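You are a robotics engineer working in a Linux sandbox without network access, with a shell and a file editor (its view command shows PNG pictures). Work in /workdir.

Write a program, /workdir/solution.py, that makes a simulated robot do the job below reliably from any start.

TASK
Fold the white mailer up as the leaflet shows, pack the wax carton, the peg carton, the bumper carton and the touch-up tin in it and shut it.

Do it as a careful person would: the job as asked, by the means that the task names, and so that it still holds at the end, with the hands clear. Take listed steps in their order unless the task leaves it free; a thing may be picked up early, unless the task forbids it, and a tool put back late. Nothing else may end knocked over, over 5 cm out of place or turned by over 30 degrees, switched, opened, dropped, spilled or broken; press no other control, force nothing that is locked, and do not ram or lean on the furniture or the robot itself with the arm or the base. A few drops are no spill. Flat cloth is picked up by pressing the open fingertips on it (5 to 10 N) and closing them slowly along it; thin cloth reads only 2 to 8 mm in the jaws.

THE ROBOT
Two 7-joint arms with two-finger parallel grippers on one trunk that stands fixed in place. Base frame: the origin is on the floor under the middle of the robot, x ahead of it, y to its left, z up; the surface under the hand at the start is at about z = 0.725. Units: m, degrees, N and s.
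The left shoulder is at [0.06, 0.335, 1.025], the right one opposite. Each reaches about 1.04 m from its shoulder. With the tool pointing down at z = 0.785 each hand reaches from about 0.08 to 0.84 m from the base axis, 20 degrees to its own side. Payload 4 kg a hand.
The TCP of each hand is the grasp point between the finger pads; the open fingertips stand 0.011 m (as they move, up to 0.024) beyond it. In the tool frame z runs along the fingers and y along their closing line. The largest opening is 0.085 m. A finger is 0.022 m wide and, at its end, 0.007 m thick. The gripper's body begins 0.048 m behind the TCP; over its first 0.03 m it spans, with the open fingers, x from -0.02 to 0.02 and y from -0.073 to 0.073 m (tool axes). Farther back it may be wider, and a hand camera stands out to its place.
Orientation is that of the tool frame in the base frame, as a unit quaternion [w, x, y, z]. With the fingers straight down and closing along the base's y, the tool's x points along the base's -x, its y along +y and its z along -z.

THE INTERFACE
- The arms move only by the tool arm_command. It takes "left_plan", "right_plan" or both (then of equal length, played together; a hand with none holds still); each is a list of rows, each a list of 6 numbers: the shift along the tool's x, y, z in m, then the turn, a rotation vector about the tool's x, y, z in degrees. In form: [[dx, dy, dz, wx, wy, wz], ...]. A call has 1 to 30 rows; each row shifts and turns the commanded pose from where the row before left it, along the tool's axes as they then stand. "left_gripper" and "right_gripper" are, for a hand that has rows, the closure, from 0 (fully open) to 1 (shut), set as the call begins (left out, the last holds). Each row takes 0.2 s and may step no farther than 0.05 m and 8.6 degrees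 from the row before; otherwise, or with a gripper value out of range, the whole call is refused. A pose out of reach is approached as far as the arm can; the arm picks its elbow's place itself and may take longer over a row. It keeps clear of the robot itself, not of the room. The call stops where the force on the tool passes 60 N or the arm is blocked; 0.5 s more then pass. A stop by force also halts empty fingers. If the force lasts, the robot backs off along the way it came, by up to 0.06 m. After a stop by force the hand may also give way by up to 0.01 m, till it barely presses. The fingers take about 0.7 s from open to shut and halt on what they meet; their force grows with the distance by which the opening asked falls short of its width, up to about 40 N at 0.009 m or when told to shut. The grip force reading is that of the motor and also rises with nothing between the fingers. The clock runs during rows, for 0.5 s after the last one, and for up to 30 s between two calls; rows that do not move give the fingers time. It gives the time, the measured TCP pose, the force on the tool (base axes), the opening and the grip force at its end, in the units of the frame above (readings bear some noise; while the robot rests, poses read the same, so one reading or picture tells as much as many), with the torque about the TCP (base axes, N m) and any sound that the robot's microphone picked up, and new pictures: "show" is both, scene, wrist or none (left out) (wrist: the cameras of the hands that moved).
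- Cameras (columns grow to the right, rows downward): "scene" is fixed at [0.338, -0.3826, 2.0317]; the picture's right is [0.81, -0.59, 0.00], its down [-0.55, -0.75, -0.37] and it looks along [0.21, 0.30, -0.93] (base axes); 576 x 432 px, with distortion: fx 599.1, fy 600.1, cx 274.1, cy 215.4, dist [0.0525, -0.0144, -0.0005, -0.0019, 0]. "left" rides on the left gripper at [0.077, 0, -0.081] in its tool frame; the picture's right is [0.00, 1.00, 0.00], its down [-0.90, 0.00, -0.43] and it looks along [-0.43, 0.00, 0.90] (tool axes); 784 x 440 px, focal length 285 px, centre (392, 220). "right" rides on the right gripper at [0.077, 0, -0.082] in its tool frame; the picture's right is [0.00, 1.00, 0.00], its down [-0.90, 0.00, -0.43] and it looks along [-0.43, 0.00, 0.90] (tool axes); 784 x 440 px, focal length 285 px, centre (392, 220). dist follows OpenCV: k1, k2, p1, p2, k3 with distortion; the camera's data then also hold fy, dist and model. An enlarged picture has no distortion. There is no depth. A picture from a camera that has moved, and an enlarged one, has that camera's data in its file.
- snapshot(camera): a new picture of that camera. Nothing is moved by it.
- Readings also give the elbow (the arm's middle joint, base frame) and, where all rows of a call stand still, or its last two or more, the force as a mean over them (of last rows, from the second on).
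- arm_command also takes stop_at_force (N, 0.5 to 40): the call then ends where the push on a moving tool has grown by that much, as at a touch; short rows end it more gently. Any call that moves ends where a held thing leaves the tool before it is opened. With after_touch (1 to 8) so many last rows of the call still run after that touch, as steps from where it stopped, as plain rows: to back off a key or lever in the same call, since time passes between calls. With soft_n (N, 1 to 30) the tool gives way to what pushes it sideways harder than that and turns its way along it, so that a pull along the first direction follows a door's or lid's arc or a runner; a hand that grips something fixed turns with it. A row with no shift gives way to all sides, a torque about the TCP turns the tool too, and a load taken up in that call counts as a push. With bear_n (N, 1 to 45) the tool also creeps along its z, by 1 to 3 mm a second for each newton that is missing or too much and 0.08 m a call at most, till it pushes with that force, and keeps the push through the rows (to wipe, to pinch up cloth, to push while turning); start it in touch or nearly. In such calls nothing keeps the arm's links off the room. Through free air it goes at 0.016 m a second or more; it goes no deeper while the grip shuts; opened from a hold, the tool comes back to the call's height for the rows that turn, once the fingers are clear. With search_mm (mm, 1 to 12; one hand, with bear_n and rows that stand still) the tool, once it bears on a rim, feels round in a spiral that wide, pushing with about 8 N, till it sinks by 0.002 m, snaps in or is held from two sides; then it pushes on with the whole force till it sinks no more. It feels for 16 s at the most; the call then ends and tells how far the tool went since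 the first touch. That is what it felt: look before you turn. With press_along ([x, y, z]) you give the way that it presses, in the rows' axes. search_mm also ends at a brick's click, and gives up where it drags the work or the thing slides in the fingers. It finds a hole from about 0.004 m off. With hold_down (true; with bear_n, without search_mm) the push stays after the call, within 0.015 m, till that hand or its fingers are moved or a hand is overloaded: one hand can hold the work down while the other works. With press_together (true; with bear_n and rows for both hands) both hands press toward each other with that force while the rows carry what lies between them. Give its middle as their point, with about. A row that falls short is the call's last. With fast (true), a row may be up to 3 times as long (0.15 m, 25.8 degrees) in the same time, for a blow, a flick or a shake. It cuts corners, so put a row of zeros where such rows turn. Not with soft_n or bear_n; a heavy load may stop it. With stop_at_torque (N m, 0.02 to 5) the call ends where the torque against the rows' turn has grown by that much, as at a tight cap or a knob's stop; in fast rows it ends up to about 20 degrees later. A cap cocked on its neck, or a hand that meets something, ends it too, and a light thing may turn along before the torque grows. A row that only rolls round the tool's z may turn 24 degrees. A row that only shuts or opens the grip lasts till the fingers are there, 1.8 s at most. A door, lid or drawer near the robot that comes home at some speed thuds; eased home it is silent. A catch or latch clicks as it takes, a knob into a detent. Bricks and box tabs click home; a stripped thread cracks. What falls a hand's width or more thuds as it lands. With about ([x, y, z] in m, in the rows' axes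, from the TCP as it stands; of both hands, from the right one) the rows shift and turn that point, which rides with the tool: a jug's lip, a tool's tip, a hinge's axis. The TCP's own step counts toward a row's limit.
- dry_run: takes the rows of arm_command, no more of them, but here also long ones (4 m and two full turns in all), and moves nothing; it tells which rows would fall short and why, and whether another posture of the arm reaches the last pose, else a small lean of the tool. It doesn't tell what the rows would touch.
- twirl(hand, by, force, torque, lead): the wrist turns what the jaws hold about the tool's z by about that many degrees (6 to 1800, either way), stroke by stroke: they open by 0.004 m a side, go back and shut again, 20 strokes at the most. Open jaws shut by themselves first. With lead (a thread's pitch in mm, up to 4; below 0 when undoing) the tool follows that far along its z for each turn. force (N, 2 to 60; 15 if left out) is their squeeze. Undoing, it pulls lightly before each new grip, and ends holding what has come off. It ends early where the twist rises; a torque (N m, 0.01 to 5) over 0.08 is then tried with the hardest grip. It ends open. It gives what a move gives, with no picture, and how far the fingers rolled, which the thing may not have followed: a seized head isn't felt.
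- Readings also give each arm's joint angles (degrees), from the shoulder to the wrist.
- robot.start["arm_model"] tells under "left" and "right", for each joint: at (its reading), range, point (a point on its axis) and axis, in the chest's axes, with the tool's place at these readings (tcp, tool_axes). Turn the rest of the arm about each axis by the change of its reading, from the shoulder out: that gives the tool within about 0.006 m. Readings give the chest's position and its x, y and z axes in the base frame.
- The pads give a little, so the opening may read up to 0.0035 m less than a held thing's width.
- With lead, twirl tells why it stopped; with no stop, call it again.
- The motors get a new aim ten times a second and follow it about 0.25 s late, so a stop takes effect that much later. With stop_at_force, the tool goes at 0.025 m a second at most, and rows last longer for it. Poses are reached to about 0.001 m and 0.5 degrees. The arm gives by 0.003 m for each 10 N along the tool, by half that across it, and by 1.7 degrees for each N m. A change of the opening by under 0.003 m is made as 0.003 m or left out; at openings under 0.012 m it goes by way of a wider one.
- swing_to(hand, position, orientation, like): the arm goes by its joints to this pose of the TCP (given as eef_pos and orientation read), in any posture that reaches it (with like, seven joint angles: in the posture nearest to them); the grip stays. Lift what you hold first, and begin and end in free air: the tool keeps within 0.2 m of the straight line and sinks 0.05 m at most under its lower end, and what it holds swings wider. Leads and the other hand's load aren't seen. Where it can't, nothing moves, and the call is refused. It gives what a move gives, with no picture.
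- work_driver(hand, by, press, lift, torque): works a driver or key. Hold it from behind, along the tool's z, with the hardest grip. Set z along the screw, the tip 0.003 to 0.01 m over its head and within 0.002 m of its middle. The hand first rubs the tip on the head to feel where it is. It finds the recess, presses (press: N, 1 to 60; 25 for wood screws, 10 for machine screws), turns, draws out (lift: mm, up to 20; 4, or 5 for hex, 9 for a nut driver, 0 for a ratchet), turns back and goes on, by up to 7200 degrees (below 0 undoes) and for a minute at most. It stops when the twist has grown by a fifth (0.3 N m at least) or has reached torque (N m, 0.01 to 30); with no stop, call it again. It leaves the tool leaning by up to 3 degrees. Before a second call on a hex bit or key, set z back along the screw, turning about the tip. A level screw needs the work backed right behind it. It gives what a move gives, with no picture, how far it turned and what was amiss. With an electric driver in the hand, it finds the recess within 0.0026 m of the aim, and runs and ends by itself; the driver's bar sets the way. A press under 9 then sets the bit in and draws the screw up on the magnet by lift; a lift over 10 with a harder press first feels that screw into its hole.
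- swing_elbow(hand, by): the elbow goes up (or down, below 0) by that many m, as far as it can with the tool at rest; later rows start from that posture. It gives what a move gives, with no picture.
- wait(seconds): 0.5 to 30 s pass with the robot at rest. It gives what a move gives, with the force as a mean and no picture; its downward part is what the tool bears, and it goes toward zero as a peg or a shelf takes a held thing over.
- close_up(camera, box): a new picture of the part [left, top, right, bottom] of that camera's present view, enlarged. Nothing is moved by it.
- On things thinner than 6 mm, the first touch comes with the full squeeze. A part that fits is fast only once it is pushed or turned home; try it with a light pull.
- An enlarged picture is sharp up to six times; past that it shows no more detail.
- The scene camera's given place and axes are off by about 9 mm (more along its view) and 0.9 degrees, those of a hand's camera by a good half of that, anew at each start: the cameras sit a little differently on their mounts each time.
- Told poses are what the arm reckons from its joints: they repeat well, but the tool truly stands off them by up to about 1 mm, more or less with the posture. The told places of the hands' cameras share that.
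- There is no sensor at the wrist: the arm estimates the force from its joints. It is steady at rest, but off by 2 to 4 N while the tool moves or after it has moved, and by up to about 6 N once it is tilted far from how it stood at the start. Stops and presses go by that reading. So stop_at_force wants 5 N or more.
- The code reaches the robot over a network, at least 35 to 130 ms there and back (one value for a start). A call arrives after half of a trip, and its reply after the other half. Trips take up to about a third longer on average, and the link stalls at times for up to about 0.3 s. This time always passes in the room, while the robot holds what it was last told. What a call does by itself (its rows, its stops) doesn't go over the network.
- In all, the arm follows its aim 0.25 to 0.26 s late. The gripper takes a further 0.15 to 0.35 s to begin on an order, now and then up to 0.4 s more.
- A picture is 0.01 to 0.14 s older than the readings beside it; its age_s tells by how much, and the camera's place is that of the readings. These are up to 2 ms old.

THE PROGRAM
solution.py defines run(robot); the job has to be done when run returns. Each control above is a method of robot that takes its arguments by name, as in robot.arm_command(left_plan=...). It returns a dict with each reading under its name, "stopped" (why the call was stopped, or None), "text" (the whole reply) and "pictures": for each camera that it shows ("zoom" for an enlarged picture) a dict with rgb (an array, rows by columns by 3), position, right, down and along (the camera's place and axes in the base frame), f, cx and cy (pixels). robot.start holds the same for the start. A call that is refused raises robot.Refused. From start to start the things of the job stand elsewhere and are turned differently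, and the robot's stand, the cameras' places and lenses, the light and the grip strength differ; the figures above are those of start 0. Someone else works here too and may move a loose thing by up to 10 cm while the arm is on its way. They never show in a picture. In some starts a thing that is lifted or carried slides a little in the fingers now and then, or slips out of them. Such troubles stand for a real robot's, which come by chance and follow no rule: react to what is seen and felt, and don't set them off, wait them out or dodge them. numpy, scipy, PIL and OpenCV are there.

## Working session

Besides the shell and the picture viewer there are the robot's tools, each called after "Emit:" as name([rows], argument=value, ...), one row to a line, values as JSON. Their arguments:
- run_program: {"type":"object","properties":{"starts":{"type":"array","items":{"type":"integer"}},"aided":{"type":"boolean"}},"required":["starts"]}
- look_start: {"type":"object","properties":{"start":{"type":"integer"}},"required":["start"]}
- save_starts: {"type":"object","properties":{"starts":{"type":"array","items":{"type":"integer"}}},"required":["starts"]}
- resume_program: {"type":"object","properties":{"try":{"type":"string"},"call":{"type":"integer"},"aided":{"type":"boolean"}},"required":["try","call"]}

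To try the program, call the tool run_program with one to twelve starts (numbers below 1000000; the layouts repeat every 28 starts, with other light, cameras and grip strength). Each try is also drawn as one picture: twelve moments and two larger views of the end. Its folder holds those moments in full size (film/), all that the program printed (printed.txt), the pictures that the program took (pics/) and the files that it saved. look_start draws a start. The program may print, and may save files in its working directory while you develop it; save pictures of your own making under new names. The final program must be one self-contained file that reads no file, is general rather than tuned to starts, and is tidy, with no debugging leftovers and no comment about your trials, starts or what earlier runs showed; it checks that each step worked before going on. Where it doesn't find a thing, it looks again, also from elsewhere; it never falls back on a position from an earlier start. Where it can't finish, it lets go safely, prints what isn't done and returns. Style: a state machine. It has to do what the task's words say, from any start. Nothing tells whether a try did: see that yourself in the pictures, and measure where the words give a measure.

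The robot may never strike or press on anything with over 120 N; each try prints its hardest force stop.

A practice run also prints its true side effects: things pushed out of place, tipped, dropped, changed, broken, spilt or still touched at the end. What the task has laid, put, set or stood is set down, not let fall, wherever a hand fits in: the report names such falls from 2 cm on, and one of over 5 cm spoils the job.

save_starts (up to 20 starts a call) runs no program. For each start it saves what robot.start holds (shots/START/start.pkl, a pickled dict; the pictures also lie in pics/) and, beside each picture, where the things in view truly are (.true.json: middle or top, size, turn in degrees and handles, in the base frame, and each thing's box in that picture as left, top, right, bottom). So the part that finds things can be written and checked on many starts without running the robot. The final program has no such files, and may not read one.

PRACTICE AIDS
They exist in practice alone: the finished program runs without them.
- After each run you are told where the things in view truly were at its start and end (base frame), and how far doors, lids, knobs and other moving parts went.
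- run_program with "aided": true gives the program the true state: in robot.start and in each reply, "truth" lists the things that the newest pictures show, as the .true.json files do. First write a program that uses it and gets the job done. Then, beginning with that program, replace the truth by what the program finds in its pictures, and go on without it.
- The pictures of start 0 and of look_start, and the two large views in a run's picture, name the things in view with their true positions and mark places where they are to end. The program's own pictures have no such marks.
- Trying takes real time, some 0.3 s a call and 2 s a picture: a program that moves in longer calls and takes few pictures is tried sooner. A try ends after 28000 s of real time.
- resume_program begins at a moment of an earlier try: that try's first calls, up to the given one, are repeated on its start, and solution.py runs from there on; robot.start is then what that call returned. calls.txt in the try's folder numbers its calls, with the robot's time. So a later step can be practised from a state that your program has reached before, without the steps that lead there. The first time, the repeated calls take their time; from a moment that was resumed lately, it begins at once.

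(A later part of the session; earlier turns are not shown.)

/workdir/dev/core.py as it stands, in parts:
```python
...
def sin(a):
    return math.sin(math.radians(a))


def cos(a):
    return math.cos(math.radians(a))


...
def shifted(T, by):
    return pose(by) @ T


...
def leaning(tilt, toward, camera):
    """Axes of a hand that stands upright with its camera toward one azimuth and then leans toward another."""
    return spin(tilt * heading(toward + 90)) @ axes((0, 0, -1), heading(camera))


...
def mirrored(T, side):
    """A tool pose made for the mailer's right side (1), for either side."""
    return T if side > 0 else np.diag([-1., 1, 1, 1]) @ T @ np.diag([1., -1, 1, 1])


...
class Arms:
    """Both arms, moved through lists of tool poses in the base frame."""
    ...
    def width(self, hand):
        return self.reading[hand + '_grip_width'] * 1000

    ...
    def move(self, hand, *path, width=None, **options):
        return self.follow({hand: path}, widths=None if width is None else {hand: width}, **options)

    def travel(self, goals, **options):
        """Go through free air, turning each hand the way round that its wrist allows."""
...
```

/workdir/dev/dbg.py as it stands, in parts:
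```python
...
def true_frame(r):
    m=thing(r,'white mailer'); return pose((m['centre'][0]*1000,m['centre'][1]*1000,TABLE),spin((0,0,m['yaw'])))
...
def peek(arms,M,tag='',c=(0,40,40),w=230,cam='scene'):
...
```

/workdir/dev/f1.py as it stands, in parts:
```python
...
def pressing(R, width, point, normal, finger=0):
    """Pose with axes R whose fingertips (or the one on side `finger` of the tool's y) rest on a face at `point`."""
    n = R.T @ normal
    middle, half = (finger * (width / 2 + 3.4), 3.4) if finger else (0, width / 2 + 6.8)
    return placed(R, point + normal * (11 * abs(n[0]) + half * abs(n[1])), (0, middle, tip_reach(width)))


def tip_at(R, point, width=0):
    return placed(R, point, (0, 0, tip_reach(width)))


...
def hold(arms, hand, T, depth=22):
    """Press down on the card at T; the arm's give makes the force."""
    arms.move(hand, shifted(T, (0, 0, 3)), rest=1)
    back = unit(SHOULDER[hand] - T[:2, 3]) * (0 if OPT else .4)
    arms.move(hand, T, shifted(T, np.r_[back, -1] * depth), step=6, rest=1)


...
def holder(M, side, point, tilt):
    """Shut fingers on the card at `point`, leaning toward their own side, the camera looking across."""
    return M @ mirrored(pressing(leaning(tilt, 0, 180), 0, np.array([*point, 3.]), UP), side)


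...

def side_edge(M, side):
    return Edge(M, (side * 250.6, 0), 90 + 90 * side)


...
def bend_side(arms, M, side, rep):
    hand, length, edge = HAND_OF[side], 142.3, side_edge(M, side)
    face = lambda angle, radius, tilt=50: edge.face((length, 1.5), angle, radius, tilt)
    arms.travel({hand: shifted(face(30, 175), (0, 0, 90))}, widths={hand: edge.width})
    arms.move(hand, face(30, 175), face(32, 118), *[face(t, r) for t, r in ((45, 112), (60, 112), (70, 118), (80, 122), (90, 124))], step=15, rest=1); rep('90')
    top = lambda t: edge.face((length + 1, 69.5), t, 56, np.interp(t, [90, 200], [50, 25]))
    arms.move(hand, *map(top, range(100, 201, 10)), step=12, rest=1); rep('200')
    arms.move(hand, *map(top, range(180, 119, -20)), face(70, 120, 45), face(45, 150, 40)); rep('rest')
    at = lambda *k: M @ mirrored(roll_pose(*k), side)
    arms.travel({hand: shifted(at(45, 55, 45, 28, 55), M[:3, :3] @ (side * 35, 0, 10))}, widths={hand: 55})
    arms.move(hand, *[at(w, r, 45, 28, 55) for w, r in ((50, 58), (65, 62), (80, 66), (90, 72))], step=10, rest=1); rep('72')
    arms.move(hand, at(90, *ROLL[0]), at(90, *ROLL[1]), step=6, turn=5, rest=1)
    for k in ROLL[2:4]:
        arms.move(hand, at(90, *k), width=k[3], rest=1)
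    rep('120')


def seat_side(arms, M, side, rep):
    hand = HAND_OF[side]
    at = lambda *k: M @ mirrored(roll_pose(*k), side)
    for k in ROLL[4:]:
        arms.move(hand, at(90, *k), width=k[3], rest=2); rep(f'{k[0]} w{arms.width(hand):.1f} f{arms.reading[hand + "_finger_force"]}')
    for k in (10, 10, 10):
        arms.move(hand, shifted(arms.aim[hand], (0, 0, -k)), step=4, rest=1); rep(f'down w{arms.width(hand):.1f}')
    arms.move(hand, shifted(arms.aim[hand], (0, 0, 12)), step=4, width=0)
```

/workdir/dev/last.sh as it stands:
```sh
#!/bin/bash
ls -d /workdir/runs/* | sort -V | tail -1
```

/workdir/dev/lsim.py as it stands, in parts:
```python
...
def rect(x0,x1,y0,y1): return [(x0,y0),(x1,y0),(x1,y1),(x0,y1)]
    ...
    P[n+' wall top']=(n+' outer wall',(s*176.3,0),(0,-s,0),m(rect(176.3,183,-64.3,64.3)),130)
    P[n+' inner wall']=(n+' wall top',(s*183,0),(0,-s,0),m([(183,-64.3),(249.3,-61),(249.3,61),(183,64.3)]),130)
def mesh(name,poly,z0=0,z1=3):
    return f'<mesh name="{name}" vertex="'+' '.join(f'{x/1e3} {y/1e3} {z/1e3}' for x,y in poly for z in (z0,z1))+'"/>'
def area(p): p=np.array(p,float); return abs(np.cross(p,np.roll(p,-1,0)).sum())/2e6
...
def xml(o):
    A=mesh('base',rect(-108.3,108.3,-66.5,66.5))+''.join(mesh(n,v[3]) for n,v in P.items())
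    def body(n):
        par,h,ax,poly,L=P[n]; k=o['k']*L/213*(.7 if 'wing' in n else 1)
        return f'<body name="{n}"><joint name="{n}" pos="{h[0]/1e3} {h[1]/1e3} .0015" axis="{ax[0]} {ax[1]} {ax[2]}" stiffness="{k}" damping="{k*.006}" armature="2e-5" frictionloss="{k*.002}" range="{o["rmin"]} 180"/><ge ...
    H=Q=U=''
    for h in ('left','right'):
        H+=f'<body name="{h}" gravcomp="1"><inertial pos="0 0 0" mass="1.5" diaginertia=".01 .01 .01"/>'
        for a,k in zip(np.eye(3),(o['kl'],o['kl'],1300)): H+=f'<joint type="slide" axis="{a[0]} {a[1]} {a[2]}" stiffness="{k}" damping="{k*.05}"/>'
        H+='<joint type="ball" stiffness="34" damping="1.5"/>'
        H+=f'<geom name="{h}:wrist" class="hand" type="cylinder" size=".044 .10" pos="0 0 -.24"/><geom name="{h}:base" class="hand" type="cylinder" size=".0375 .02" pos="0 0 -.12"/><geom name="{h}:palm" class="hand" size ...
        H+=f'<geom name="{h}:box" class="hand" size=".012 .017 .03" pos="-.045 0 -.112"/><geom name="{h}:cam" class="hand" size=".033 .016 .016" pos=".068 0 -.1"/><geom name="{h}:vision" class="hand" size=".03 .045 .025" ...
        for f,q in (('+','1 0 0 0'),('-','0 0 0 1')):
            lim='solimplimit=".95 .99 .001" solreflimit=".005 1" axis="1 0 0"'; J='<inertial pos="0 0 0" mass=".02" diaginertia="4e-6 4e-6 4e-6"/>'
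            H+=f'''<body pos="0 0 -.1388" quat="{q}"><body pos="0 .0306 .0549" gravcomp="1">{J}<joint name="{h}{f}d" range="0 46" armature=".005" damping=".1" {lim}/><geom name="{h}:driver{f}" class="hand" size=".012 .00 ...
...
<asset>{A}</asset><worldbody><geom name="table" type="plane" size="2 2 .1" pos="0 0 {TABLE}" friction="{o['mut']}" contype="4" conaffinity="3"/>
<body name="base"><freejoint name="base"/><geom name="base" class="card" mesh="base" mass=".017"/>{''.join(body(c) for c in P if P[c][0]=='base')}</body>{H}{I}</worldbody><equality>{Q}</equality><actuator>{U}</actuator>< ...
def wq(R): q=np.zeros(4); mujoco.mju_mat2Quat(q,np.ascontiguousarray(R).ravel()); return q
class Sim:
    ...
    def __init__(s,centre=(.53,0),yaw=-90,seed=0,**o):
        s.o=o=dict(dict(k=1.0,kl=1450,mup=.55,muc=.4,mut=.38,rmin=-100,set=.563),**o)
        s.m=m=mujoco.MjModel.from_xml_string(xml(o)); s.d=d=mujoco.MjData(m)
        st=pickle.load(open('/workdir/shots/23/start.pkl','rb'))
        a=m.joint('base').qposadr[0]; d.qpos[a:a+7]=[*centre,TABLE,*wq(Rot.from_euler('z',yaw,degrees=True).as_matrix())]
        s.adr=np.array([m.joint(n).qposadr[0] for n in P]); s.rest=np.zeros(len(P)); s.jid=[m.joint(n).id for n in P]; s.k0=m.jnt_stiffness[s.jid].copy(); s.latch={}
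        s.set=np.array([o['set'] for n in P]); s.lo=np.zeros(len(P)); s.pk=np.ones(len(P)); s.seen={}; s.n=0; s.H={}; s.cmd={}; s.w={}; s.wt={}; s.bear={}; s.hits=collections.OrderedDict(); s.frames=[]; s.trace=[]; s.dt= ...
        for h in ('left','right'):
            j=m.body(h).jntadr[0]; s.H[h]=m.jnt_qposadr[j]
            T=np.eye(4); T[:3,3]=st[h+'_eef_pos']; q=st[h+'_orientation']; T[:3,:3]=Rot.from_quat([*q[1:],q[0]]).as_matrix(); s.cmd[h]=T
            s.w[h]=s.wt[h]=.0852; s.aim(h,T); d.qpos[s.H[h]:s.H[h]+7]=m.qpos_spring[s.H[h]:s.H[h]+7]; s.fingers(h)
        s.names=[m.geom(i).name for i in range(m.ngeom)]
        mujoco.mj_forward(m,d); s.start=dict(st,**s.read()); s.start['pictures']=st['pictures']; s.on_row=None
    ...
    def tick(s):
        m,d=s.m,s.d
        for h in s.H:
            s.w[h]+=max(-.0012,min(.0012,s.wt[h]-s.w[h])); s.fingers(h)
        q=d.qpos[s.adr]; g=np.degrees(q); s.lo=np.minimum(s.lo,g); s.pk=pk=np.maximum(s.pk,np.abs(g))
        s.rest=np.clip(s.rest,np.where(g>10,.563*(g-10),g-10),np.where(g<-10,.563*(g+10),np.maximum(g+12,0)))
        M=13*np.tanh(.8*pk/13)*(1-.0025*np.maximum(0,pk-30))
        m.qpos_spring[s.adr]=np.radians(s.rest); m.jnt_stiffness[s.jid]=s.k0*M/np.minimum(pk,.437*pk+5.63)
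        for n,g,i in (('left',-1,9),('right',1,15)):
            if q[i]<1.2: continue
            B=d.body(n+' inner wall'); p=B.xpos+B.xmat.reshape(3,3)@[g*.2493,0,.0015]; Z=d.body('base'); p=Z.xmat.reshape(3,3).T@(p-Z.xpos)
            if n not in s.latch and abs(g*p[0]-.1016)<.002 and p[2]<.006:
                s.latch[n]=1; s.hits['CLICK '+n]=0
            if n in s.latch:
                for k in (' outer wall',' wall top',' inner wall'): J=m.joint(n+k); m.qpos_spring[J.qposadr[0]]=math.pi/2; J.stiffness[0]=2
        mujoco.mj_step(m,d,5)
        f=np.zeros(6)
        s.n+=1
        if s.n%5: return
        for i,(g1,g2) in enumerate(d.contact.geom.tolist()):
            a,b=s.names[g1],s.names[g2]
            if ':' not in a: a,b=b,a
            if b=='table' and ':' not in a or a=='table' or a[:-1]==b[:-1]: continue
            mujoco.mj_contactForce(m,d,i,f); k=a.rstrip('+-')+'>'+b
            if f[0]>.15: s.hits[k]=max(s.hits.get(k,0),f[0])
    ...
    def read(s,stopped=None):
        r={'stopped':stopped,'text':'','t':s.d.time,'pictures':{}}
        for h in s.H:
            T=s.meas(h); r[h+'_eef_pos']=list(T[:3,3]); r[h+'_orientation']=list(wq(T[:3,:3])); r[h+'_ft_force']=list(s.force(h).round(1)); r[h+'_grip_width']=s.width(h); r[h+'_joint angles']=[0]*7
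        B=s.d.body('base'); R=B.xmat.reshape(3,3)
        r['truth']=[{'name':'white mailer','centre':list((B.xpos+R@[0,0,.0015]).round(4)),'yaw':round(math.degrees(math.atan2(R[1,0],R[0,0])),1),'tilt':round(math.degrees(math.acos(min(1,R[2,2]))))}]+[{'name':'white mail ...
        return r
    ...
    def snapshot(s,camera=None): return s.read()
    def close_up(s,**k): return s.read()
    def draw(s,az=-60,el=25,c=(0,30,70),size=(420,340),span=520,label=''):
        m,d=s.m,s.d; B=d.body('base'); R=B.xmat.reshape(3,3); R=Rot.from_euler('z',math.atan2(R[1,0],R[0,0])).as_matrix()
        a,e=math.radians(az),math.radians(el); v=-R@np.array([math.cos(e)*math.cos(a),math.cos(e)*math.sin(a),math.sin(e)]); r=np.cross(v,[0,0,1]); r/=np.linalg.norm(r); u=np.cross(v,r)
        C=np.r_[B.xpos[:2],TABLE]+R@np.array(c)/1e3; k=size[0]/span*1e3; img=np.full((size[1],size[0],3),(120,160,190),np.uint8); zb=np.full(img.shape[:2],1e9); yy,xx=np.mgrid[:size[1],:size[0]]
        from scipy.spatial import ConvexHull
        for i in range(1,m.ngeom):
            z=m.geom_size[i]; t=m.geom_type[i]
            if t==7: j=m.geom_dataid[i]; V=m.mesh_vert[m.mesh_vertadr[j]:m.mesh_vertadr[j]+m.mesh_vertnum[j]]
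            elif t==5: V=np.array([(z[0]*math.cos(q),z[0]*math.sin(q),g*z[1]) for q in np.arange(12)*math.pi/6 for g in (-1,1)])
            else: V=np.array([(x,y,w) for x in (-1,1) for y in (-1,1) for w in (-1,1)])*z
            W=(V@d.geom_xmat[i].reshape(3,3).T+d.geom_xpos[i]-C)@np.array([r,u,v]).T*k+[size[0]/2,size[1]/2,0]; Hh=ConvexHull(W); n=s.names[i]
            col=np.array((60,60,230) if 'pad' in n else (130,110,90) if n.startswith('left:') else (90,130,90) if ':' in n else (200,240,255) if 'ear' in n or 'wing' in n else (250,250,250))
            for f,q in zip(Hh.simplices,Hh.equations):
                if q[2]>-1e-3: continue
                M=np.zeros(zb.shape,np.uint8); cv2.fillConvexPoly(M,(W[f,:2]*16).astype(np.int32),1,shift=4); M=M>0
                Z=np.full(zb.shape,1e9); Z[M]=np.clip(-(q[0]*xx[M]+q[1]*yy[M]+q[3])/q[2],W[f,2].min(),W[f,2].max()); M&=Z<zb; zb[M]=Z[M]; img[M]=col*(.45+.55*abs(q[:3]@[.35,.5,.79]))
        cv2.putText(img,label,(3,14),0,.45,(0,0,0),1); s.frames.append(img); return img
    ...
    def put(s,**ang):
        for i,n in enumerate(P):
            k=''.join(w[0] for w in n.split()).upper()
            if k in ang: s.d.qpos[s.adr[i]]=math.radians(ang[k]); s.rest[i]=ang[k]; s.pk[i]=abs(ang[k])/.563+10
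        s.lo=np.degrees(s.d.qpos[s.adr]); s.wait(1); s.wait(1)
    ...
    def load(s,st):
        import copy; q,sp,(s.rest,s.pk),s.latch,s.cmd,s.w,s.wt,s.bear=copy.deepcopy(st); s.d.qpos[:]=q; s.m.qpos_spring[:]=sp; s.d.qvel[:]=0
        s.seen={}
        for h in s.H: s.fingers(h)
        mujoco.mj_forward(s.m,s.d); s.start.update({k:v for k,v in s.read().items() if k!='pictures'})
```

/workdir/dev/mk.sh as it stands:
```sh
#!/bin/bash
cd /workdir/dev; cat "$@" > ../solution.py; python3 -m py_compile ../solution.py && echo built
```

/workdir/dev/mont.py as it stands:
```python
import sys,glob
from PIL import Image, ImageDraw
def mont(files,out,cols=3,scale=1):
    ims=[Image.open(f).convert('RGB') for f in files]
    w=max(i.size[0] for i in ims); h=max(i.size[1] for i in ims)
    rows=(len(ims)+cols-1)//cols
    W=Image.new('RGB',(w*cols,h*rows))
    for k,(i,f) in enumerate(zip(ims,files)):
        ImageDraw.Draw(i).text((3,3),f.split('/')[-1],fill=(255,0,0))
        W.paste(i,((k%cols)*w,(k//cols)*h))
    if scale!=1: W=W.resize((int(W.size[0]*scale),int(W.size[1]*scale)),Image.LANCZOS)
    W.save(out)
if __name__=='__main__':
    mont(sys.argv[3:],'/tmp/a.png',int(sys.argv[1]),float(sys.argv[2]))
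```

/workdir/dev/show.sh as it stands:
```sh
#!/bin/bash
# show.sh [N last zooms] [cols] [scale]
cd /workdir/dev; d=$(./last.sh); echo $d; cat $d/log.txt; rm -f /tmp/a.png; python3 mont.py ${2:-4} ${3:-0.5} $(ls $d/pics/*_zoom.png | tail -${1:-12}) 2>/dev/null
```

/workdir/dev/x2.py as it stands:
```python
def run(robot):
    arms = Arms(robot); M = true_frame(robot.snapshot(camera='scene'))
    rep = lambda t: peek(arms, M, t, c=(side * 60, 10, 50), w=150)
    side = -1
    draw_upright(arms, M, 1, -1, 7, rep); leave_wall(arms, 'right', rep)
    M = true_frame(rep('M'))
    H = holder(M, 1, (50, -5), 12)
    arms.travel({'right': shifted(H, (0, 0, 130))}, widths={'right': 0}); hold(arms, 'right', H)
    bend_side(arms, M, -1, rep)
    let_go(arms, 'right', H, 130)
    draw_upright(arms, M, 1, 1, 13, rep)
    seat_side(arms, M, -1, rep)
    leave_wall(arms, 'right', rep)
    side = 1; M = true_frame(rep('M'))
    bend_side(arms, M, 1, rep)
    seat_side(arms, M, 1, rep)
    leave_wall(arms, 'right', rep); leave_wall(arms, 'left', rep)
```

View /tmp/a.png

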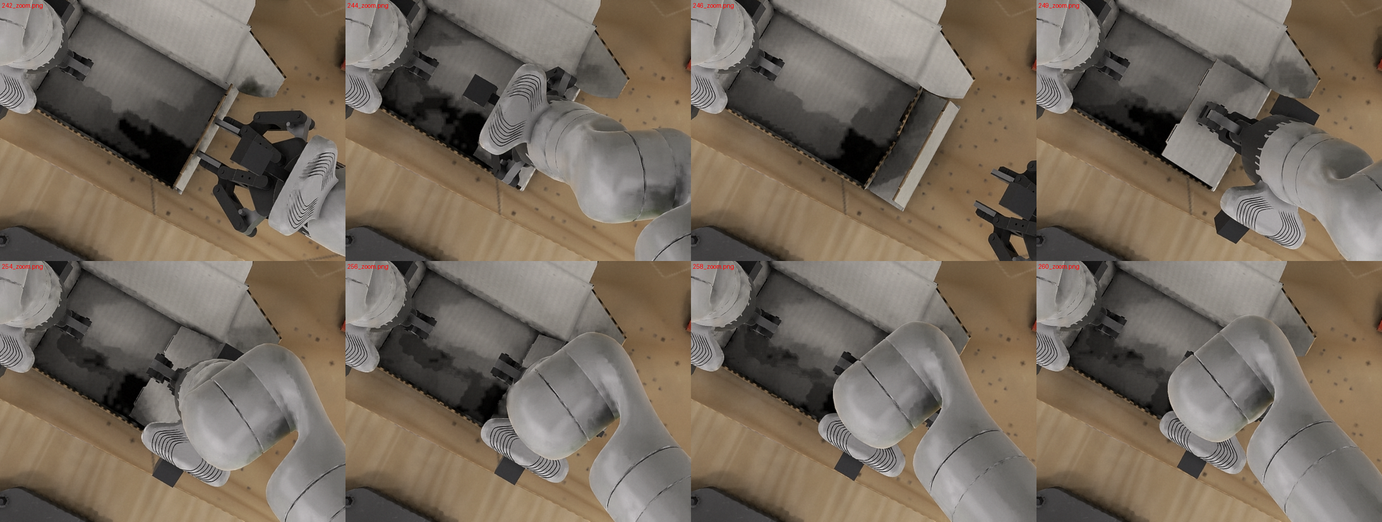

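```bash
cd /workdir/dev; python3 - <<'EOF'
s=open('lsim.py').read()
s=s.replace("m([(183,-64.3),(249.3,-61),(249.3,61),(183,64.3)])","m([(183,-64.3),(249.3,-61),(249.3,61),(183,64.3)])")
# base with a slot along each side, tabs on the inner walls
s=s.replace("A=mesh('base',rect(-108.3,108.3,-66.5,66.5))+","A=mesh('base',rect(-99.3,99.3,-66.5,66.5))+''.join(mesh(f'rim{g}',rect(g*104.5,g*108.3,-66.5,66.5))+''.join(mesh(f'tab{g}{y}',rect(g*249,g*251.8,y-12,y+12)) for y in(-35,35)) for g in(-1,1))+")
s=s.replace("""mass="{area(poly)*.6}"/>'+""","""mass="{area(poly)*.45}"/>'+(''.join(f'<geom name="{n} tab{y}" class="card" mesh="tab{1 if "right" in n else -1}{y}" mass="1e-5"/>' for y in(-35,35)) if 'inner' in n else '')+""")
s=s.replace("""mesh="base" mass=".017"/>""","""mesh="base" mass=".015"/><geom name="base l" class="card" mesh="rim-1" mass=".0005"/><geom name="base r" class="card" mesh="rim1" mass=".0005"/>""")
s=s.replace("[g*.2493,0,.0015]","[g*.2518,0,.0015]").replace("p[2]<.006","p[2]<.0019").replace("mup=.55","mup=.8")
s=s.replace("r[h+'_joint angles']=[0]*7","r[h+'_joint angles']=[0]*7; r[h+'_finger_force']=0")
s=s.replace("def draw(s,az=-60,el=25,c=(0,30,70),size=(420,340),span=520,label=''):","def draw(s,az=-60,el=25,c=(0,30,70),size=(420,340),span=520,label='',hide=()):")
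s=s.replace("            z=m.geom_size[i]; t=m.geom_type[i]\n","            z=m.geom_size[i]; t=m.geom_type[i]\n            if any(k in s.names[i] for k in hide): continue\n")
open('lsim.py','w').write(s)
EOF
cat > x3.py <<'EOF'
def run(robot):
    SIM.put(FW=89, BW=88, L=-22, RLW=19, LFE=80, RFE=80, LBE=80, RBE=80, ROW=40, LOW=40)
    arms = Arms(robot); M = true_frame(robot.snapshot(camera='scene'))
    rep = lambda t: peek(arms, M, t)
    H = holder(M, -1, (50, -5), 12)
    arms.travel({'left': shifted(H, (0, 0, 130))}, widths={'left': 0}); hold(arms, 'left', H)
    bend_side(arms, M, 1, rep)
    seat_side(arms, M, 1, rep)
EOF
python3 lrun.py "centre=(.53,0),draw=dict(az=-90,el=0,c=(100,0,70),span=190,size=(230,190),hide=('front','cam','vision','lid','back wall','left:','tuck')),cols=7" core.py dbg.py f1.py x3.py | cut -c1-190
```

```text
90 | 530 0 0 -90.0   | r:pad>RIW=1 ROW>RBE=0
200 | 530 0 0 -90.0  BW=87 LBE=83 RBE=93 ROW=90 RWT=90 RIW=20 | r:pad>RIW=2 ROW>RFE=2 RWT>RBE=1 ROW>FW=1 RWT>RFE=2 RIW>RBE=1 LOW>LBE=0 ROW>BW=1
rest | 530 0 0 -90.0  BW=83 LBE=80 RFE=82 RBE=80 ROW=40(29) RWT=45 RIW=6 | RWT>RBE=0 r:pad>RIW=1 ROW>RBE=0 ROW>RFE=0
72 | 530 0 0 -90.0  BW=80 RFE=89 RBE=89 ROW=85 RWT=62 RIW=11 | r:back>RIW=0 r:pad>RIW=0 r:pad>RWT=3
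120 | 530 0 0 -90.0  BW=87 LBE=83 ROW=88 RWT=92 RIW=22 | r:pad>RWT=3 r:pad>RIW=1 RWT>RBE=1 RIW>RBE=2 r:pad>ROW=3 ROW>RBE=0 ROW>RFE=0 RIW>RFE=0 LOW>LFE=0
130 w54.6 f0 | 530 0 0 -90.0  RWT=94 RIW=31 | RWT>RFE=1 RWT>RBE=5 RIW>RBE=1 r:pad>ROW=4 r:pad>RIW=2
140 w53.7 f0 | 530 0 0 -90.0  RIW=42 | RWT>RFE=2 RWT>RBE=7 r:pad>ROW=6 r:pad>RIW=2 ROW>RFE=0 ROW>BW=0 ROW>RBE=0
150 w50.3 f0 | 530 0 0 -90.0  RIW=52 | ROW>FW=1 ROW>RFE=1 RWT>RFE=2 ROW>BW=1 ROW>RBE=1 RWT>RBE=5 r:pad>ROW=14 r:pad>RIW=2
160 w44.9 f0 | 530 1 0 -90.0  RIW=68 | ROW>FW=1 ROW>RFE=3 RWT>RFE=3 ROW>BW=4 ROW>RBE=1 RWT>RBE=7 r:pad>ROW=19 r:pad>RIW=3 RIWT>base=0 RIWT>base=0
170 w40.2 f0 | 530 1 0 -90.0  RWT=77 RIW=93 | RIWT>base=4 RIWT>base=4 ROW>FW=2 ROW>RFE=2 ROW>BW=3 ROW>RBE=2 RWT>RBE=2 r:pad>ROW=13 r:pad>RIW=9 r:spring>RIW=6
180 w34.4 f0 | 530 1 0 -90.0  RWT=78(70) RIW=103 | RIWT>base=3 RIWT>base=3 ROW>FW=1 ROW>RFE=4 ROW>BW=2 ROW>RBE=4 r:pad>ROW=15 r:spring>RIW=8 r:pad>RIW=11 RIW>RFE=6 RIW>RBE=7
down w34.4 | 530 1 0 -90.0  RWT=91 RIW=90 | ROW>FW=2 ROW>RFE=5 RIW>RFE=9 ROW>BW=4 ROW>RBE=5 RIW>RBE=9 r:pad>ROW=14 r:spring>RIW=5 r:pad>RIW=13 CLICK right RWT>RBE=2
down w35.5 | 530 1 0 -90.0   | ROW>FW=2 ROW>RFE=3 RIW>RFE=9 ROW>BW=4 ROW>RBE=5 RWT>RBE=2 RIW>RBE=10 r:pad>ROW=14 r:pad>RIW=14
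down w36.6 | 530 1 0 -90.0   | ROW>RFE=1 RIW>RFE=7 ROW>BW=1 ROW>RBE=4 RWT>RBE=1 RIW>RBE=8 r:pad>ROW=12 r:pad>RIW=11 ROW>FW=0 r:spring>ROW=7
sim 40 real 4
```

View /tmp/a.png

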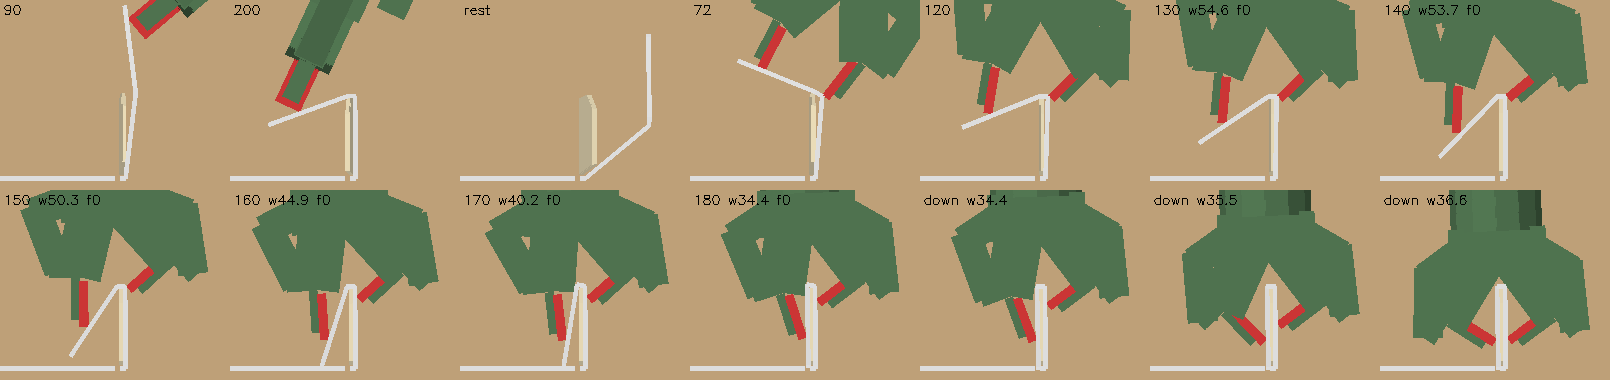

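```bash
cd /workdir/dev; python3 - <<'EOF'
s=open('f1.py').read()
a=s.index('ROLL = '); b=s.index('def side_edge')
s=s[:a]+'''ROLL = [(90, 45, 24, 72), (100, 46, 18, 72), (110, 46, 13, 68), (120, 47, 9, 60), (130, 48, 5, 50),
        (140, 51, 2, 43), (150, 55, 0, 37), (160, 57, -3, 29), (170, 57, -4, 19), (180, 57, -3, 9.3)]


def roll_pose(wall, roll, radius, tilt, width):
    """One fingertip on the inner wall, rolled over the outer wall's top; the other outside the outer wall."""
    way = lambda a: np.array([cos(a), 0, sin(a)])
    normal = way(wall + roll - 90)
    point = (108.3, 8, 1.5) + 68 * way(wall) + 6.7 * way(wall + roll / 2) + radius * way(wall + roll) + 1.5 * normal
    R = leaning(tilt, 0, -90)
    return pressing(R, width, point, normal, -1 if R[0, 1] > 0 else 1)


'''+s[b:]
s=s.replace("at(45, 55, 45, 28, 55), M[:3, :3] @ (side * 35, 0, 10))}, widths={hand: 55})","at(45, 55, 45, 28, 72), M[:3, :3] @ (side * 35, 0, 10))}, widths={hand: 72})").replace("at(w, r, 45, 28, 55) for w, r","at(w, r, 45, 28, 72) for w, r")
s=s[:s.index('    for k in (10, 10, 10):')]
s+='''    palm = lambda height: M @ mirrored(tip_at(leaning(25, -90, -90), (105, 10, height), 10), side)
    arms.move(hand, palm(20), turn=6, rest=1); rep('leant')
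    for h in (12, 4, -4, -12):
        arms.move(hand, palm(h), step=4, rest=1); rep(f'palm {h} w{arms.width(hand):.1f}')
'''
open('f1.py','w').write(s)
EOF
python3 lrun.py "centre=(.53,0),draw=dict(az=-90,el=0,c=(100,0,70),span=190,size=(200,160),hide=('front','cam','vision','lid','back wall','left:','tuck')),cols=8" core.py dbg.py f1.py x3.py | cut -c1-150; ./mk.sh core.py dbg.py f1.py x2.py
```

```text
90 | 530 0 0 -90.0   | r:pad>RIW=1 ROW>RBE=0
200 | 530 0 0 -90.0  BW=87 LBE=83 RBE=93 ROW=90 RWT=90 RIW=20 | r:pad>RIW=2 ROW>RFE=2 RWT>RBE=1 ROW>FW=1 RWT>RFE=2 RIW>RBE=1 LOW>LBE=0 ROW>BW=1
rest | 530 0 0 -90.0  BW=83 LBE=80 RFE=82 RBE=80 ROW=40(29) RWT=45 RIW=6 | RWT>RBE=0 r:pad>RIW=1 ROW>RBE=0 ROW>RFE=0
72 | 530 0 0 -90.0  BW=80 RFE=89 RBE=88 ROW=83 RWT=66 RIW=12 | r:back>RIW=0 r:pad>RIW=0 ROW>RBE=0
120 | 530 0 0 -90.0  BW=87 LBE=82 ROW=85 RWT=81 RIW=35 | r:pad>RIW=2 RIW>RBE=8 ROW>RBE=0 LOW>LFE=0 RIW>RFE=3
130 w49.3 f0 | 530 0 0 -90.0  ROW=87 RIW=46 | RIW>RFE=3 ROW>RBE=0 RIW>RBE=8 r:pad>RIW=2 ROW>RFE=0
140 w42.0 f0 | 530 0 0 -90.0  ROW=89 RWT=91 | ROW>RFE=0 RIW>RFE=3 ROW>RBE=0 RIW>RBE=6 r:pad>RIW=2 r:pad>ROW=2 RWT>RBE=0
150 w36.2 f0 | 530 0 0 -90.0  RWT=95 RIW=50 | ROW>RBE=0 RIW>RBE=2 r:pad>ROW=3 r:pad>RIW=2 RIW>RFE=1 RWT>RBE=8 RWT>RFE=3 r:spring>RWT=8
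160 w28.4 f0 | 530 0 0 -90.0  RWT=97 RIW=59 | RWT>RFE=6 RWT>RBE=16 RIW>RBE=1 r:pad>ROW=4 r:spring>RWT=16 r:pad>RIW=2
170 w22.2 f0 | 530 0 0 -90.0  RWT=93 RIW=70 | ROW>RFE=0 RWT>RFE=5 RWT>RBE=14 r:pad>ROW=7 r:spring>RWT=14 r:pad>RIW=9 RIWT>base=5 RIWT>base=5 ROW>RBE=0
180 w17.5 f0 | 530 0 0 -90.0  RWT=83 RIW=86 | RIWT>base=7 RIWT>base=7 RWT>RBE=2 r:pad>ROW=15 r:spring>RWT=32 r:pad>RIW=16 ROW>FW=0 ROW>RFE=0 ROW>BW=1 
leant | 529 0 0 -90.5   | RIWT>base=11 RIWT>base=11 ROW>RFE=0 RIW>RFE=4 ROW>RBE=1 RIW>RBE=6 r:pad>ROW=28 r:spring>RWT=53 r:pad>RIW=21 RWT>RBE=0
palm 12 w16.4 | 529 0 0 -90.5   | RIWT>base=10 RIWT>base=10 ROW>RFE=0 RIW>RFE=4 ROW>RBE=1 RIW>RBE=5 r:pad>ROW=12 r:spring>RWT=37 r:pad>RIW=21
palm 4 w16.3 | 528 -1 0 -90.5   | RIWT>base=12 RIWT>base=12 ROW>RFE=0 RIW>RFE=4 ROW>RBE=1 RIW>RBE=5 r:pad>ROW=13 r:spring>RWT=42 r:pad>RIW=22 RWT>RBE=
palm -4 w16.3 | 528 -1 0 -90.6   | RIWT>base=14 RIWT>base=14 ROW>RFE=1 RIW>RFE=5 ROW>RBE=1 RWT>RBE=0 RIW>RBE=6 r:pad>ROW=15 r:spring>RWT=51 r:pad>RIW=
palm -12 w16.3 | 528 -1 0 -90.6   | RIWT>base=16 RIWT>base=16 ROW>RFE=1 RIW>RFE=5 ROW>RBE=1 RWT>RBE=1 RIW>RBE=7 r:pad>ROW=16 r:spring>RWT=60 r:pad>RIW
sim 41 real 4
built
```

View /tmp/a.png

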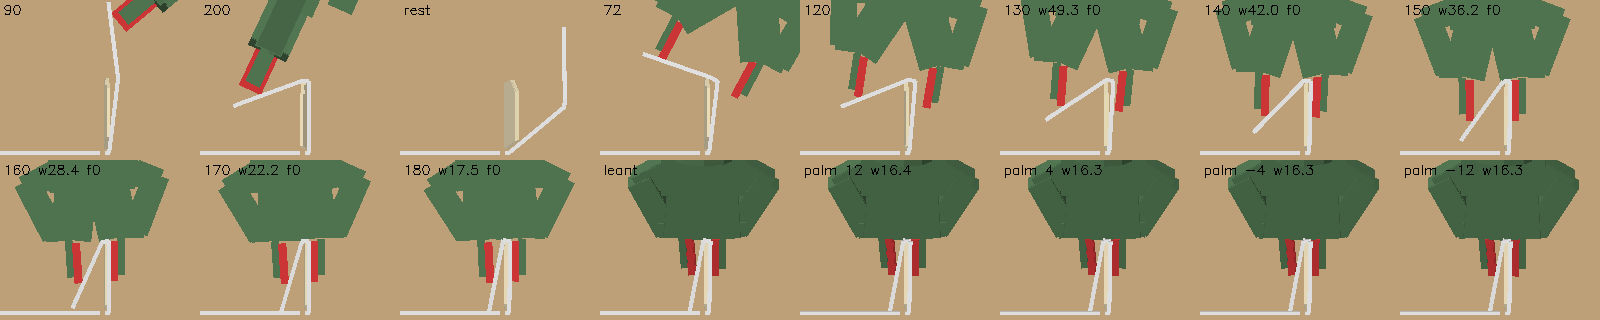

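```bash
cd /workdir/dev; python3 -W ignore - <<'EOF'
import lsim,numpy as np,mujoco
S=lsim.Sim(); m=S.m
for n in ('left:spring+','left:driver+','left:coupler+'):
    g=m.geom(n); R=np.zeros(9); mujoco.mju_quat2Mat(R,g.quat); print(n,g.size,R.reshape(3,3).round(2).T.tolist())
EOF
```

```text
left:spring+ [0.0195     0.0195     0.03015377] [[1.0, 0.0, -0.0], [0.0, -0.76, 0.65], [0.0, -0.65, -0.76]]
left:driver+ [0.012      0.012      0.01811077] [[1.0, 0.0, -0.0], [0.0, 0.11, 0.99], [0.0, -0.99, 0.11]]
left:coupler+ [0.012      0.012      0.02866274] [[1.0, 0.0, -0.0], [0.0, -0.99, 0.11], [0.0, -0.11, -0.99]]
```

```bash
cd /workdir/dev; python3 - <<'EOF'
s=open('lsim.py').read()
s=s.replace("        st=pickle.load(","        for i in range(m.ngeom):\n            for k,v in (('spring',.005),('driver',.007),('coupler',.006)):\n                if k in m.geom(i).name: m.geom_size[i,1]=v\n        st=pickle.load(",1)
open('lsim.py','w').write(s)
EOF
python3 lrun.py "centre=(.53,0)" core.py dbg.py f1.py x3.py | cut -c1-190 | tail -12
```

```text
130 w49.3 f0 | 530 0 0 -90.0  ROW=87 RIW=46 | RIW>RFE=3 ROW>RBE=0 RIW>RBE=8 r:pad>RIW=2 ROW>RFE=0
140 w42.0 f0 | 530 0 0 -90.0  ROW=89 RWT=91 | ROW>RFE=0 RIW>RFE=3 ROW>RBE=0 RIW>RBE=6 r:pad>RIW=2 r:pad>ROW=2 RWT>RBE=0
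150 w36.2 f0 | 530 0 0 -90.0  RWT=93 RIW=55 | ROW>RBE=0 RIW>RBE=2 r:pad>ROW=3 r:pad>RIW=2 RIW>RFE=1 RWT>RBE=3 RWT>RFE=1
160 w28.3 f0 | 530 0 0 -90.0  RIW=66 | ROW>RBE=1 RWT>RBE=5 RIW>RBE=1 r:pad>ROW=3 r:pad>RIW=3 RWT>RFE=2
170 w20.1 f0 | 530 0 0 -90.0  RWT=80 RIW=90 | RWT>RBE=3 r:pad>ROW=3 r:pad>RIW=5 RIWT>base=2 RIWT>base=2
180 w10.1 f0 | 530 0 0 -90.0  RWT=90(70) | RIWT>base=3 RIWT>base=3 r:pad>ROW=7 r:pad>RIW=5 RWT>RBE=8 ROW>FW=0 ROW>RFE=2 ROW>RBE=2 CLICK right RWT>RFE=5 RIW>RFE=4 RIW>RBE=4 ROW>BW=1
leant | 530 0 0 -90.0   | ROW>FW=0 ROW>RFE=2 RIW>RFE=3 ROW>BW=1 ROW>RBE=2 RWT>RBE=2 RIW>RBE=3 r:pad>ROW=6 r:pad>RIW=6
palm 12 w9.6 | 530 0 0 -90.0   | ROW>RFE=0 RIW>RFE=2 ROW>RBE=0 RIW>RBE=3 r:pad>ROW=6 r:pad>RIW=7 RWT>RBE=0
palm 4 w9.5 | 530 0 0 -90.0   | ROW>RFE=0 RIW>RFE=3 ROW>RBE=0 RWT>RBE=1 RIW>RBE=3 r:pad>ROW=7 r:pad>RIW=7
palm -4 w9.5 | 530 0 0 -90.0   | ROW>RFE=0 RIW>RFE=3 ROW>RBE=0 RWT>RBE=1 RIW>RBE=3 r:pad>ROW=6 r:pad>RIW=7
palm -12 w9.5 | 530 0 0 -90.0   | ROW>RFE=0 RIW>RFE=3 ROW>RBE=0 RWT>RBE=0 RIW>RBE=3 r:pad>ROW=3 r:pad>RIW=6
sim 41 real 4
```

Emit:
resume_program(try="031_start15", call=137, aided=true)

```text
start 15: the program ran to its end; ended at 359 s after 116 calls; force stops 0; side effects: none; picture: runs/033_start15/film.png
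truly, at the start (base frame, m): white mailer middle [0.515, -0.077, 0.726], turned -93.0 degrees; wax carton middle [0.817, 0.167, 0.733], turned 60.0 degrees; white mailer inside top [0.519, -0.077, 0.728], turned -93.0 degrees; peg carton middle [0.668, 0.251, 0.735], turned 107.0 degrees; bumper carton middle [0.687, -0.329, 0.734], turned 91.0 degrees; touch-up tin middle [0.636, -0.461, 0.737], turned 106.0 degrees; white mailer right inner wall middle [0.502, -0.293, 0.726], turned to 0.0 degrees (shut 90.0, open 0.0); white mailer right wall top middle [0.505, -0.256, 0.726], turned to 0.0 degrees (shut 90.0, open 0.0); white mailer right outer wall middle [0.507, -0.219, 0.726], turned to 0.0 degrees (shut 90.0, open 0.0); white mailer right back ear middle [0.606, -0.217, 0.726], turned to 0.0 degrees (shut 90.0, open 0.0); white mailer right front ear middle [0.408, -0.205, 0.726], turned to 0.0 degrees (shut 90.0, open 0.0); white mailer right lid wing middle [0.708, -0.211, 0.726], turned to 0.0 degrees (shut 90.0, open 0.0); white mailer left front ear middle [0.424, 0.064, 0.726], turned to -0.0 degrees (shut 90.0, open 0.0); white mailer left outer wall middle [0.524, 0.066, 0.726], turned to 0.0 degrees (shut 90.0, open 0.0); white mailer left wall top middle [0.526, 0.103, 0.726], turned to 0.0 degrees (shut 90.0, open 0.0); white mailer left inner wall middle [0.528, 0.14, 0.726], turned to 0.0 degrees (shut 90.0, open 0.0)
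truly, at the end (base frame, m): white mailer middle [0.519, -0.08, 0.726], turned -96.0 degrees; wax carton middle [0.817, 0.167, 0.733], turned 60.0 degrees; white mailer inside top [0.523, -0.081, 0.728], turned -96.0 degrees; peg carton middle [0.668, 0.251, 0.735], turned 107.0 degrees; bumper carton middle [0.687, -0.329, 0.734], turned 91.0 degrees; touch-up tin middle [0.636, -0.461, 0.737], turned 106.0 degrees; white mailer right wall top middle [0.509, -0.185, 0.794], turned to 93.5 degrees (shut 90.0, open 0.0); white mailer left wall top middle [0.53, 0.025, 0.794], turned to 92.7 degrees (shut 90.0, open 0.0); white mailer left front ear middle [0.493, 0.028, 0.76], turned to 89.6 degrees (shut 90.0, open 0.0); white mailer right front ear middle [0.472, -0.181, 0.76], turned to 89.6 degrees (shut 90.0, open 0.0); white mailer right inner wall middle [0.509, -0.181, 0.761], turned to 85.9 degrees (shut 90.0, open 0.0); white mailer right outer wall middle [0.508, -0.188, 0.761], turned to 89.6 degrees (shut 90.0, open 0.0); white mailer left outer wall middle [0.53, 0.028, 0.761], turned to 89.6 degrees (shut 90.0, open 0.0); white mailer left inner wall middle [0.529, 0.021, 0.761], turned to 86.7 degrees (shut 90.0, open 0.0); white mailer right back ear middle [0.545, -0.188, 0.759], turned to 89.6 degrees (shut 90.0, open 0.0); white mailer left back ear middle [0.566, 0.021, 0.759], turned to 89.6 degrees (shut 90.0, open 0.0)
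truly, parts that move: white mailer right inner wall turns from 90 (shut) to 0 (open) degrees: 0 at the start, 0 to 104.9 on the way, 85.9 at the end; white mailer right wall top turns from 90 (shut) to 0 (open) degrees: 0 at the start, 0 to 98.7 on the way, 93.5 at the end; white mailer right outer wall turns from 90 (shut) to 0 (open) degrees: 0 at the start, 0 to 90.4 on the way, 89.6 at the end; white mailer right back ear turns from 90 (shut) to 0 (open) degrees: 0 at the start, 0 to 90.1 on the way, 89.6 at the end; white mailer right front ear turns from 90 (shut) to 0 (open) degrees: 0 at the start, 0 to 90.1 on the way, 89.6 at the end; white mailer right lid wing turns from 90 (shut) to 0 (open) degrees: 0 at the start, 0 to 19.3 on the way, 18.8 at the end; white mailer left front ear turns from 90 (shut) to 0 (open) degrees: -0 at the start, -0 to 90 on the way, 89.6 at the end; white mailer left outer wall turns from 90 (shut) to 0 (open) degrees: 0 at the start, 0 to 90.4 on the way, 89.6 at the end
```

```bash
cd /workdir/dev; ./show.sh 2 2 0.6 | tail -n +7
```

```text
253 90 | 516 -76 0 -94 0 LIW=4 RFE=85 LWT=4 FW=89 LOW=86 LBE=88 fw=89  | lag Fr[2, 1, 41]
257 200 | 516 -76 0 -94 0 LIW=79 LWT=36 LOW=90 LBE=93 LFE=90  | lag l[0, -1, -2] Fr[2, 1, 40]
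259 rest | 516 -76 0 -94 0 LIW=39 LWT=26 LOW=48  | lag Fr[2, 1, 40]
266 72 | 516 -76 0 -94 0 LWT=34 LIW=50 LOW=81 LBE=87 LFE=89  | lag Fr[2, 1, 40]
270 120 | 516 -76 0 -94 0 LWT=19 LIW=94 LOW=87 LBE=91 BW=76 bw=76  | lag l[-2, 0, -6] Fl[4, -3, 9] Fr[2, 1, 41]
279 grip 3.3 | 517 -76 0 -94 0 LWT=34 LIW=86 RBE=89 LBE=89 bw=77  | lag
281 swung | 519 -77 0 -94 0 LIW=85 LWT=39 LOW=81 bw=92  | lag r[0, -4, -6] Fr[0, 9, 14]
282 back | 518 -77 0 -94 0 bw=90  | lag r[0, -2, -3]
283 130 w50.3 f0.9 | 518 -77 0 -94 0 LIW=96 LWT=33 LOW=83  | lag l[-1, -1, -2] r[0, -2, -3]
285 140 w43.7 f0.0 | 518 -77 1 -94 0 LIW=99 LWT=40 LOW=86  | lag r[0, -2, -3]
287 150 w37.7 f1.1 | 519 -76 1 -94 0 LIW=103 LOW=88 LWT=46  | lag r[1, -2, -3]
288 160 w29.2 f0.5 | 520 -76 1 -95 0 LIW=113 LOW=90 LWT=47  | lag r[1, -1, -3]
289 170 w19.6 f1.9 | 520 -76 0 -95 0 LIW=123 LBE=90 LFE=90  | lag l[2, -1, -1] r[0, -1, -3]
291 180 w11.1 f4.7 | 519 -76 1 -95 0 LIW=121 LWT=57 ROW=39  | lag r[0, -1, -3]
STOP stopped in row 4 (left hand): the held thing left the tool; the commanded pose i
295 leant | 519 -75 3 -95 1 LIW=120 LWT=58  | lag r[1, -1, -3]
296 palm 12 w10.0 | 519 -76 1 -95 0   | lag l[0, 0, -2] r[1, -1, -3] Fl[-4, -2, 6]
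298 palm 4 w10.0 | 519 -76 0 -95 0 LIW=111 LWT=68  | lag l[0, -1, -8] r[1, -1, -3] Fl[-6, -4, 15]
   heard click, click
299 palm -4 w10.4 | 519 -76 0 -95 0 LIW=99 LWT=81  | lag r[1, -1, -3] Fl[-8, -7, 25]
300 palm -12 w10.7 | 519 -76 0 -95 0 LIW=91 LWT=89  | lag r[1, -1, -3] Fl[-10, -10, 38]
304 left | 519 -76 1 -95 0 LIW=90 LWT=91 BW=90 lid=67  | lag Fl[-10, -9, 37]
304 M | 519 -76 1 -95 0   | lag Fl[-10, -9, 37]
314 90 | 519 -76 1 -95 0 RIW=5 RWT=5 ROW=85 RFE=89  | lag Fl[-9, -8, 37]
317 200 | 519 -76 0 -95 0 LIW=89 RIW=11 LWT=92 RWT=99 ROW=90  | lag r[0, 0, -2] Fl[-9, -7, 37]
320 rest | 519 -77 1 -95 0 RIW=2 RWT=50  | lag Fl[-8, -7, 36]
327 72 | 519 -77 1 -95 0 RWT=68 RIW=3 ROW=87  | lag Fl[-8, -6, 36]
331 120 | 519 -77 0 -95 0 RWT=92 RIW=22  | lag Fl[-7, -6, 36]
332 130 w50.0 f1.2 | 519 -77 0 -95 0 RWT=90 RIW=36  | lag Fl[-7, -6, 36]
334 140 w43.3 f1.1 | 519 -77 0 -95 0 RIW=37 RWT=98 ROW=89  | lag Fl[-8, -6, 36]
335 150 w37.7 f0.8 | 519 -77 0 -95 0 RIW=48  | lag Fl[-7, -6, 35]
336 160 w28.9 f3.0 | 519 -77 0 -95 0 RIW=61 ROW=90  | lag r[-2, -1, -2] Fl[-7, -6, 35]
338 170 w24.1 f18.4 | 519 -77 0 -95 0 RIW=79 RWT=86  | lag r[0, -1, -5] Fl[-7, -6, 35] Fr[1, 0, 9]
339 180 w10.4 f25.4 | 519 -77 0 -95 0 RIW=99 RWT=81  | lag r[-2, -1, -7] Fl[-6, -5, 36] Fr[6, -2, 15]
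STOP stopped in row 4 (right hand): the held thing left the tool; the commanded pose 
343 leant | 518 -78 2 -96 1 RIW=98 LIW=87 RWT=82 LWT=94  | lag r[-2, 0, 1] Fl[-8, -5, 40] Fr[4, 4, -1]
344 palm 12 w9.6 | 518 -78 0 -96 0   | lag r[-2, 0, -3] Fl[-7, -4, 40] Fr[6, 3, 5]
346 palm 4 w9.6 | 518 -78 0 -96 0 RIW=97  | lag r[-2, 0, -6] Fl[-7, -4, 40] Fr[8, 1, 14]
347 palm -4 w10.0 | 518 -78 0 -96 0 RIW=88 RWT=92  | lag r[-2, 0, -14] Fl[-7, -3, 40] Fr[10, -1, 29]
348 palm -12 w10.0 | 518 -78 0 -96 0 RIW=86 RWT=94  | lag Fl[-7, -3, 39] Fr[11, -5, 45]
353 left | 518 -79 1 -96 0   | lag Fl[-7, -4, 40]
358 left | 519 -80 0 -96 0 LWT=93  | lag
```

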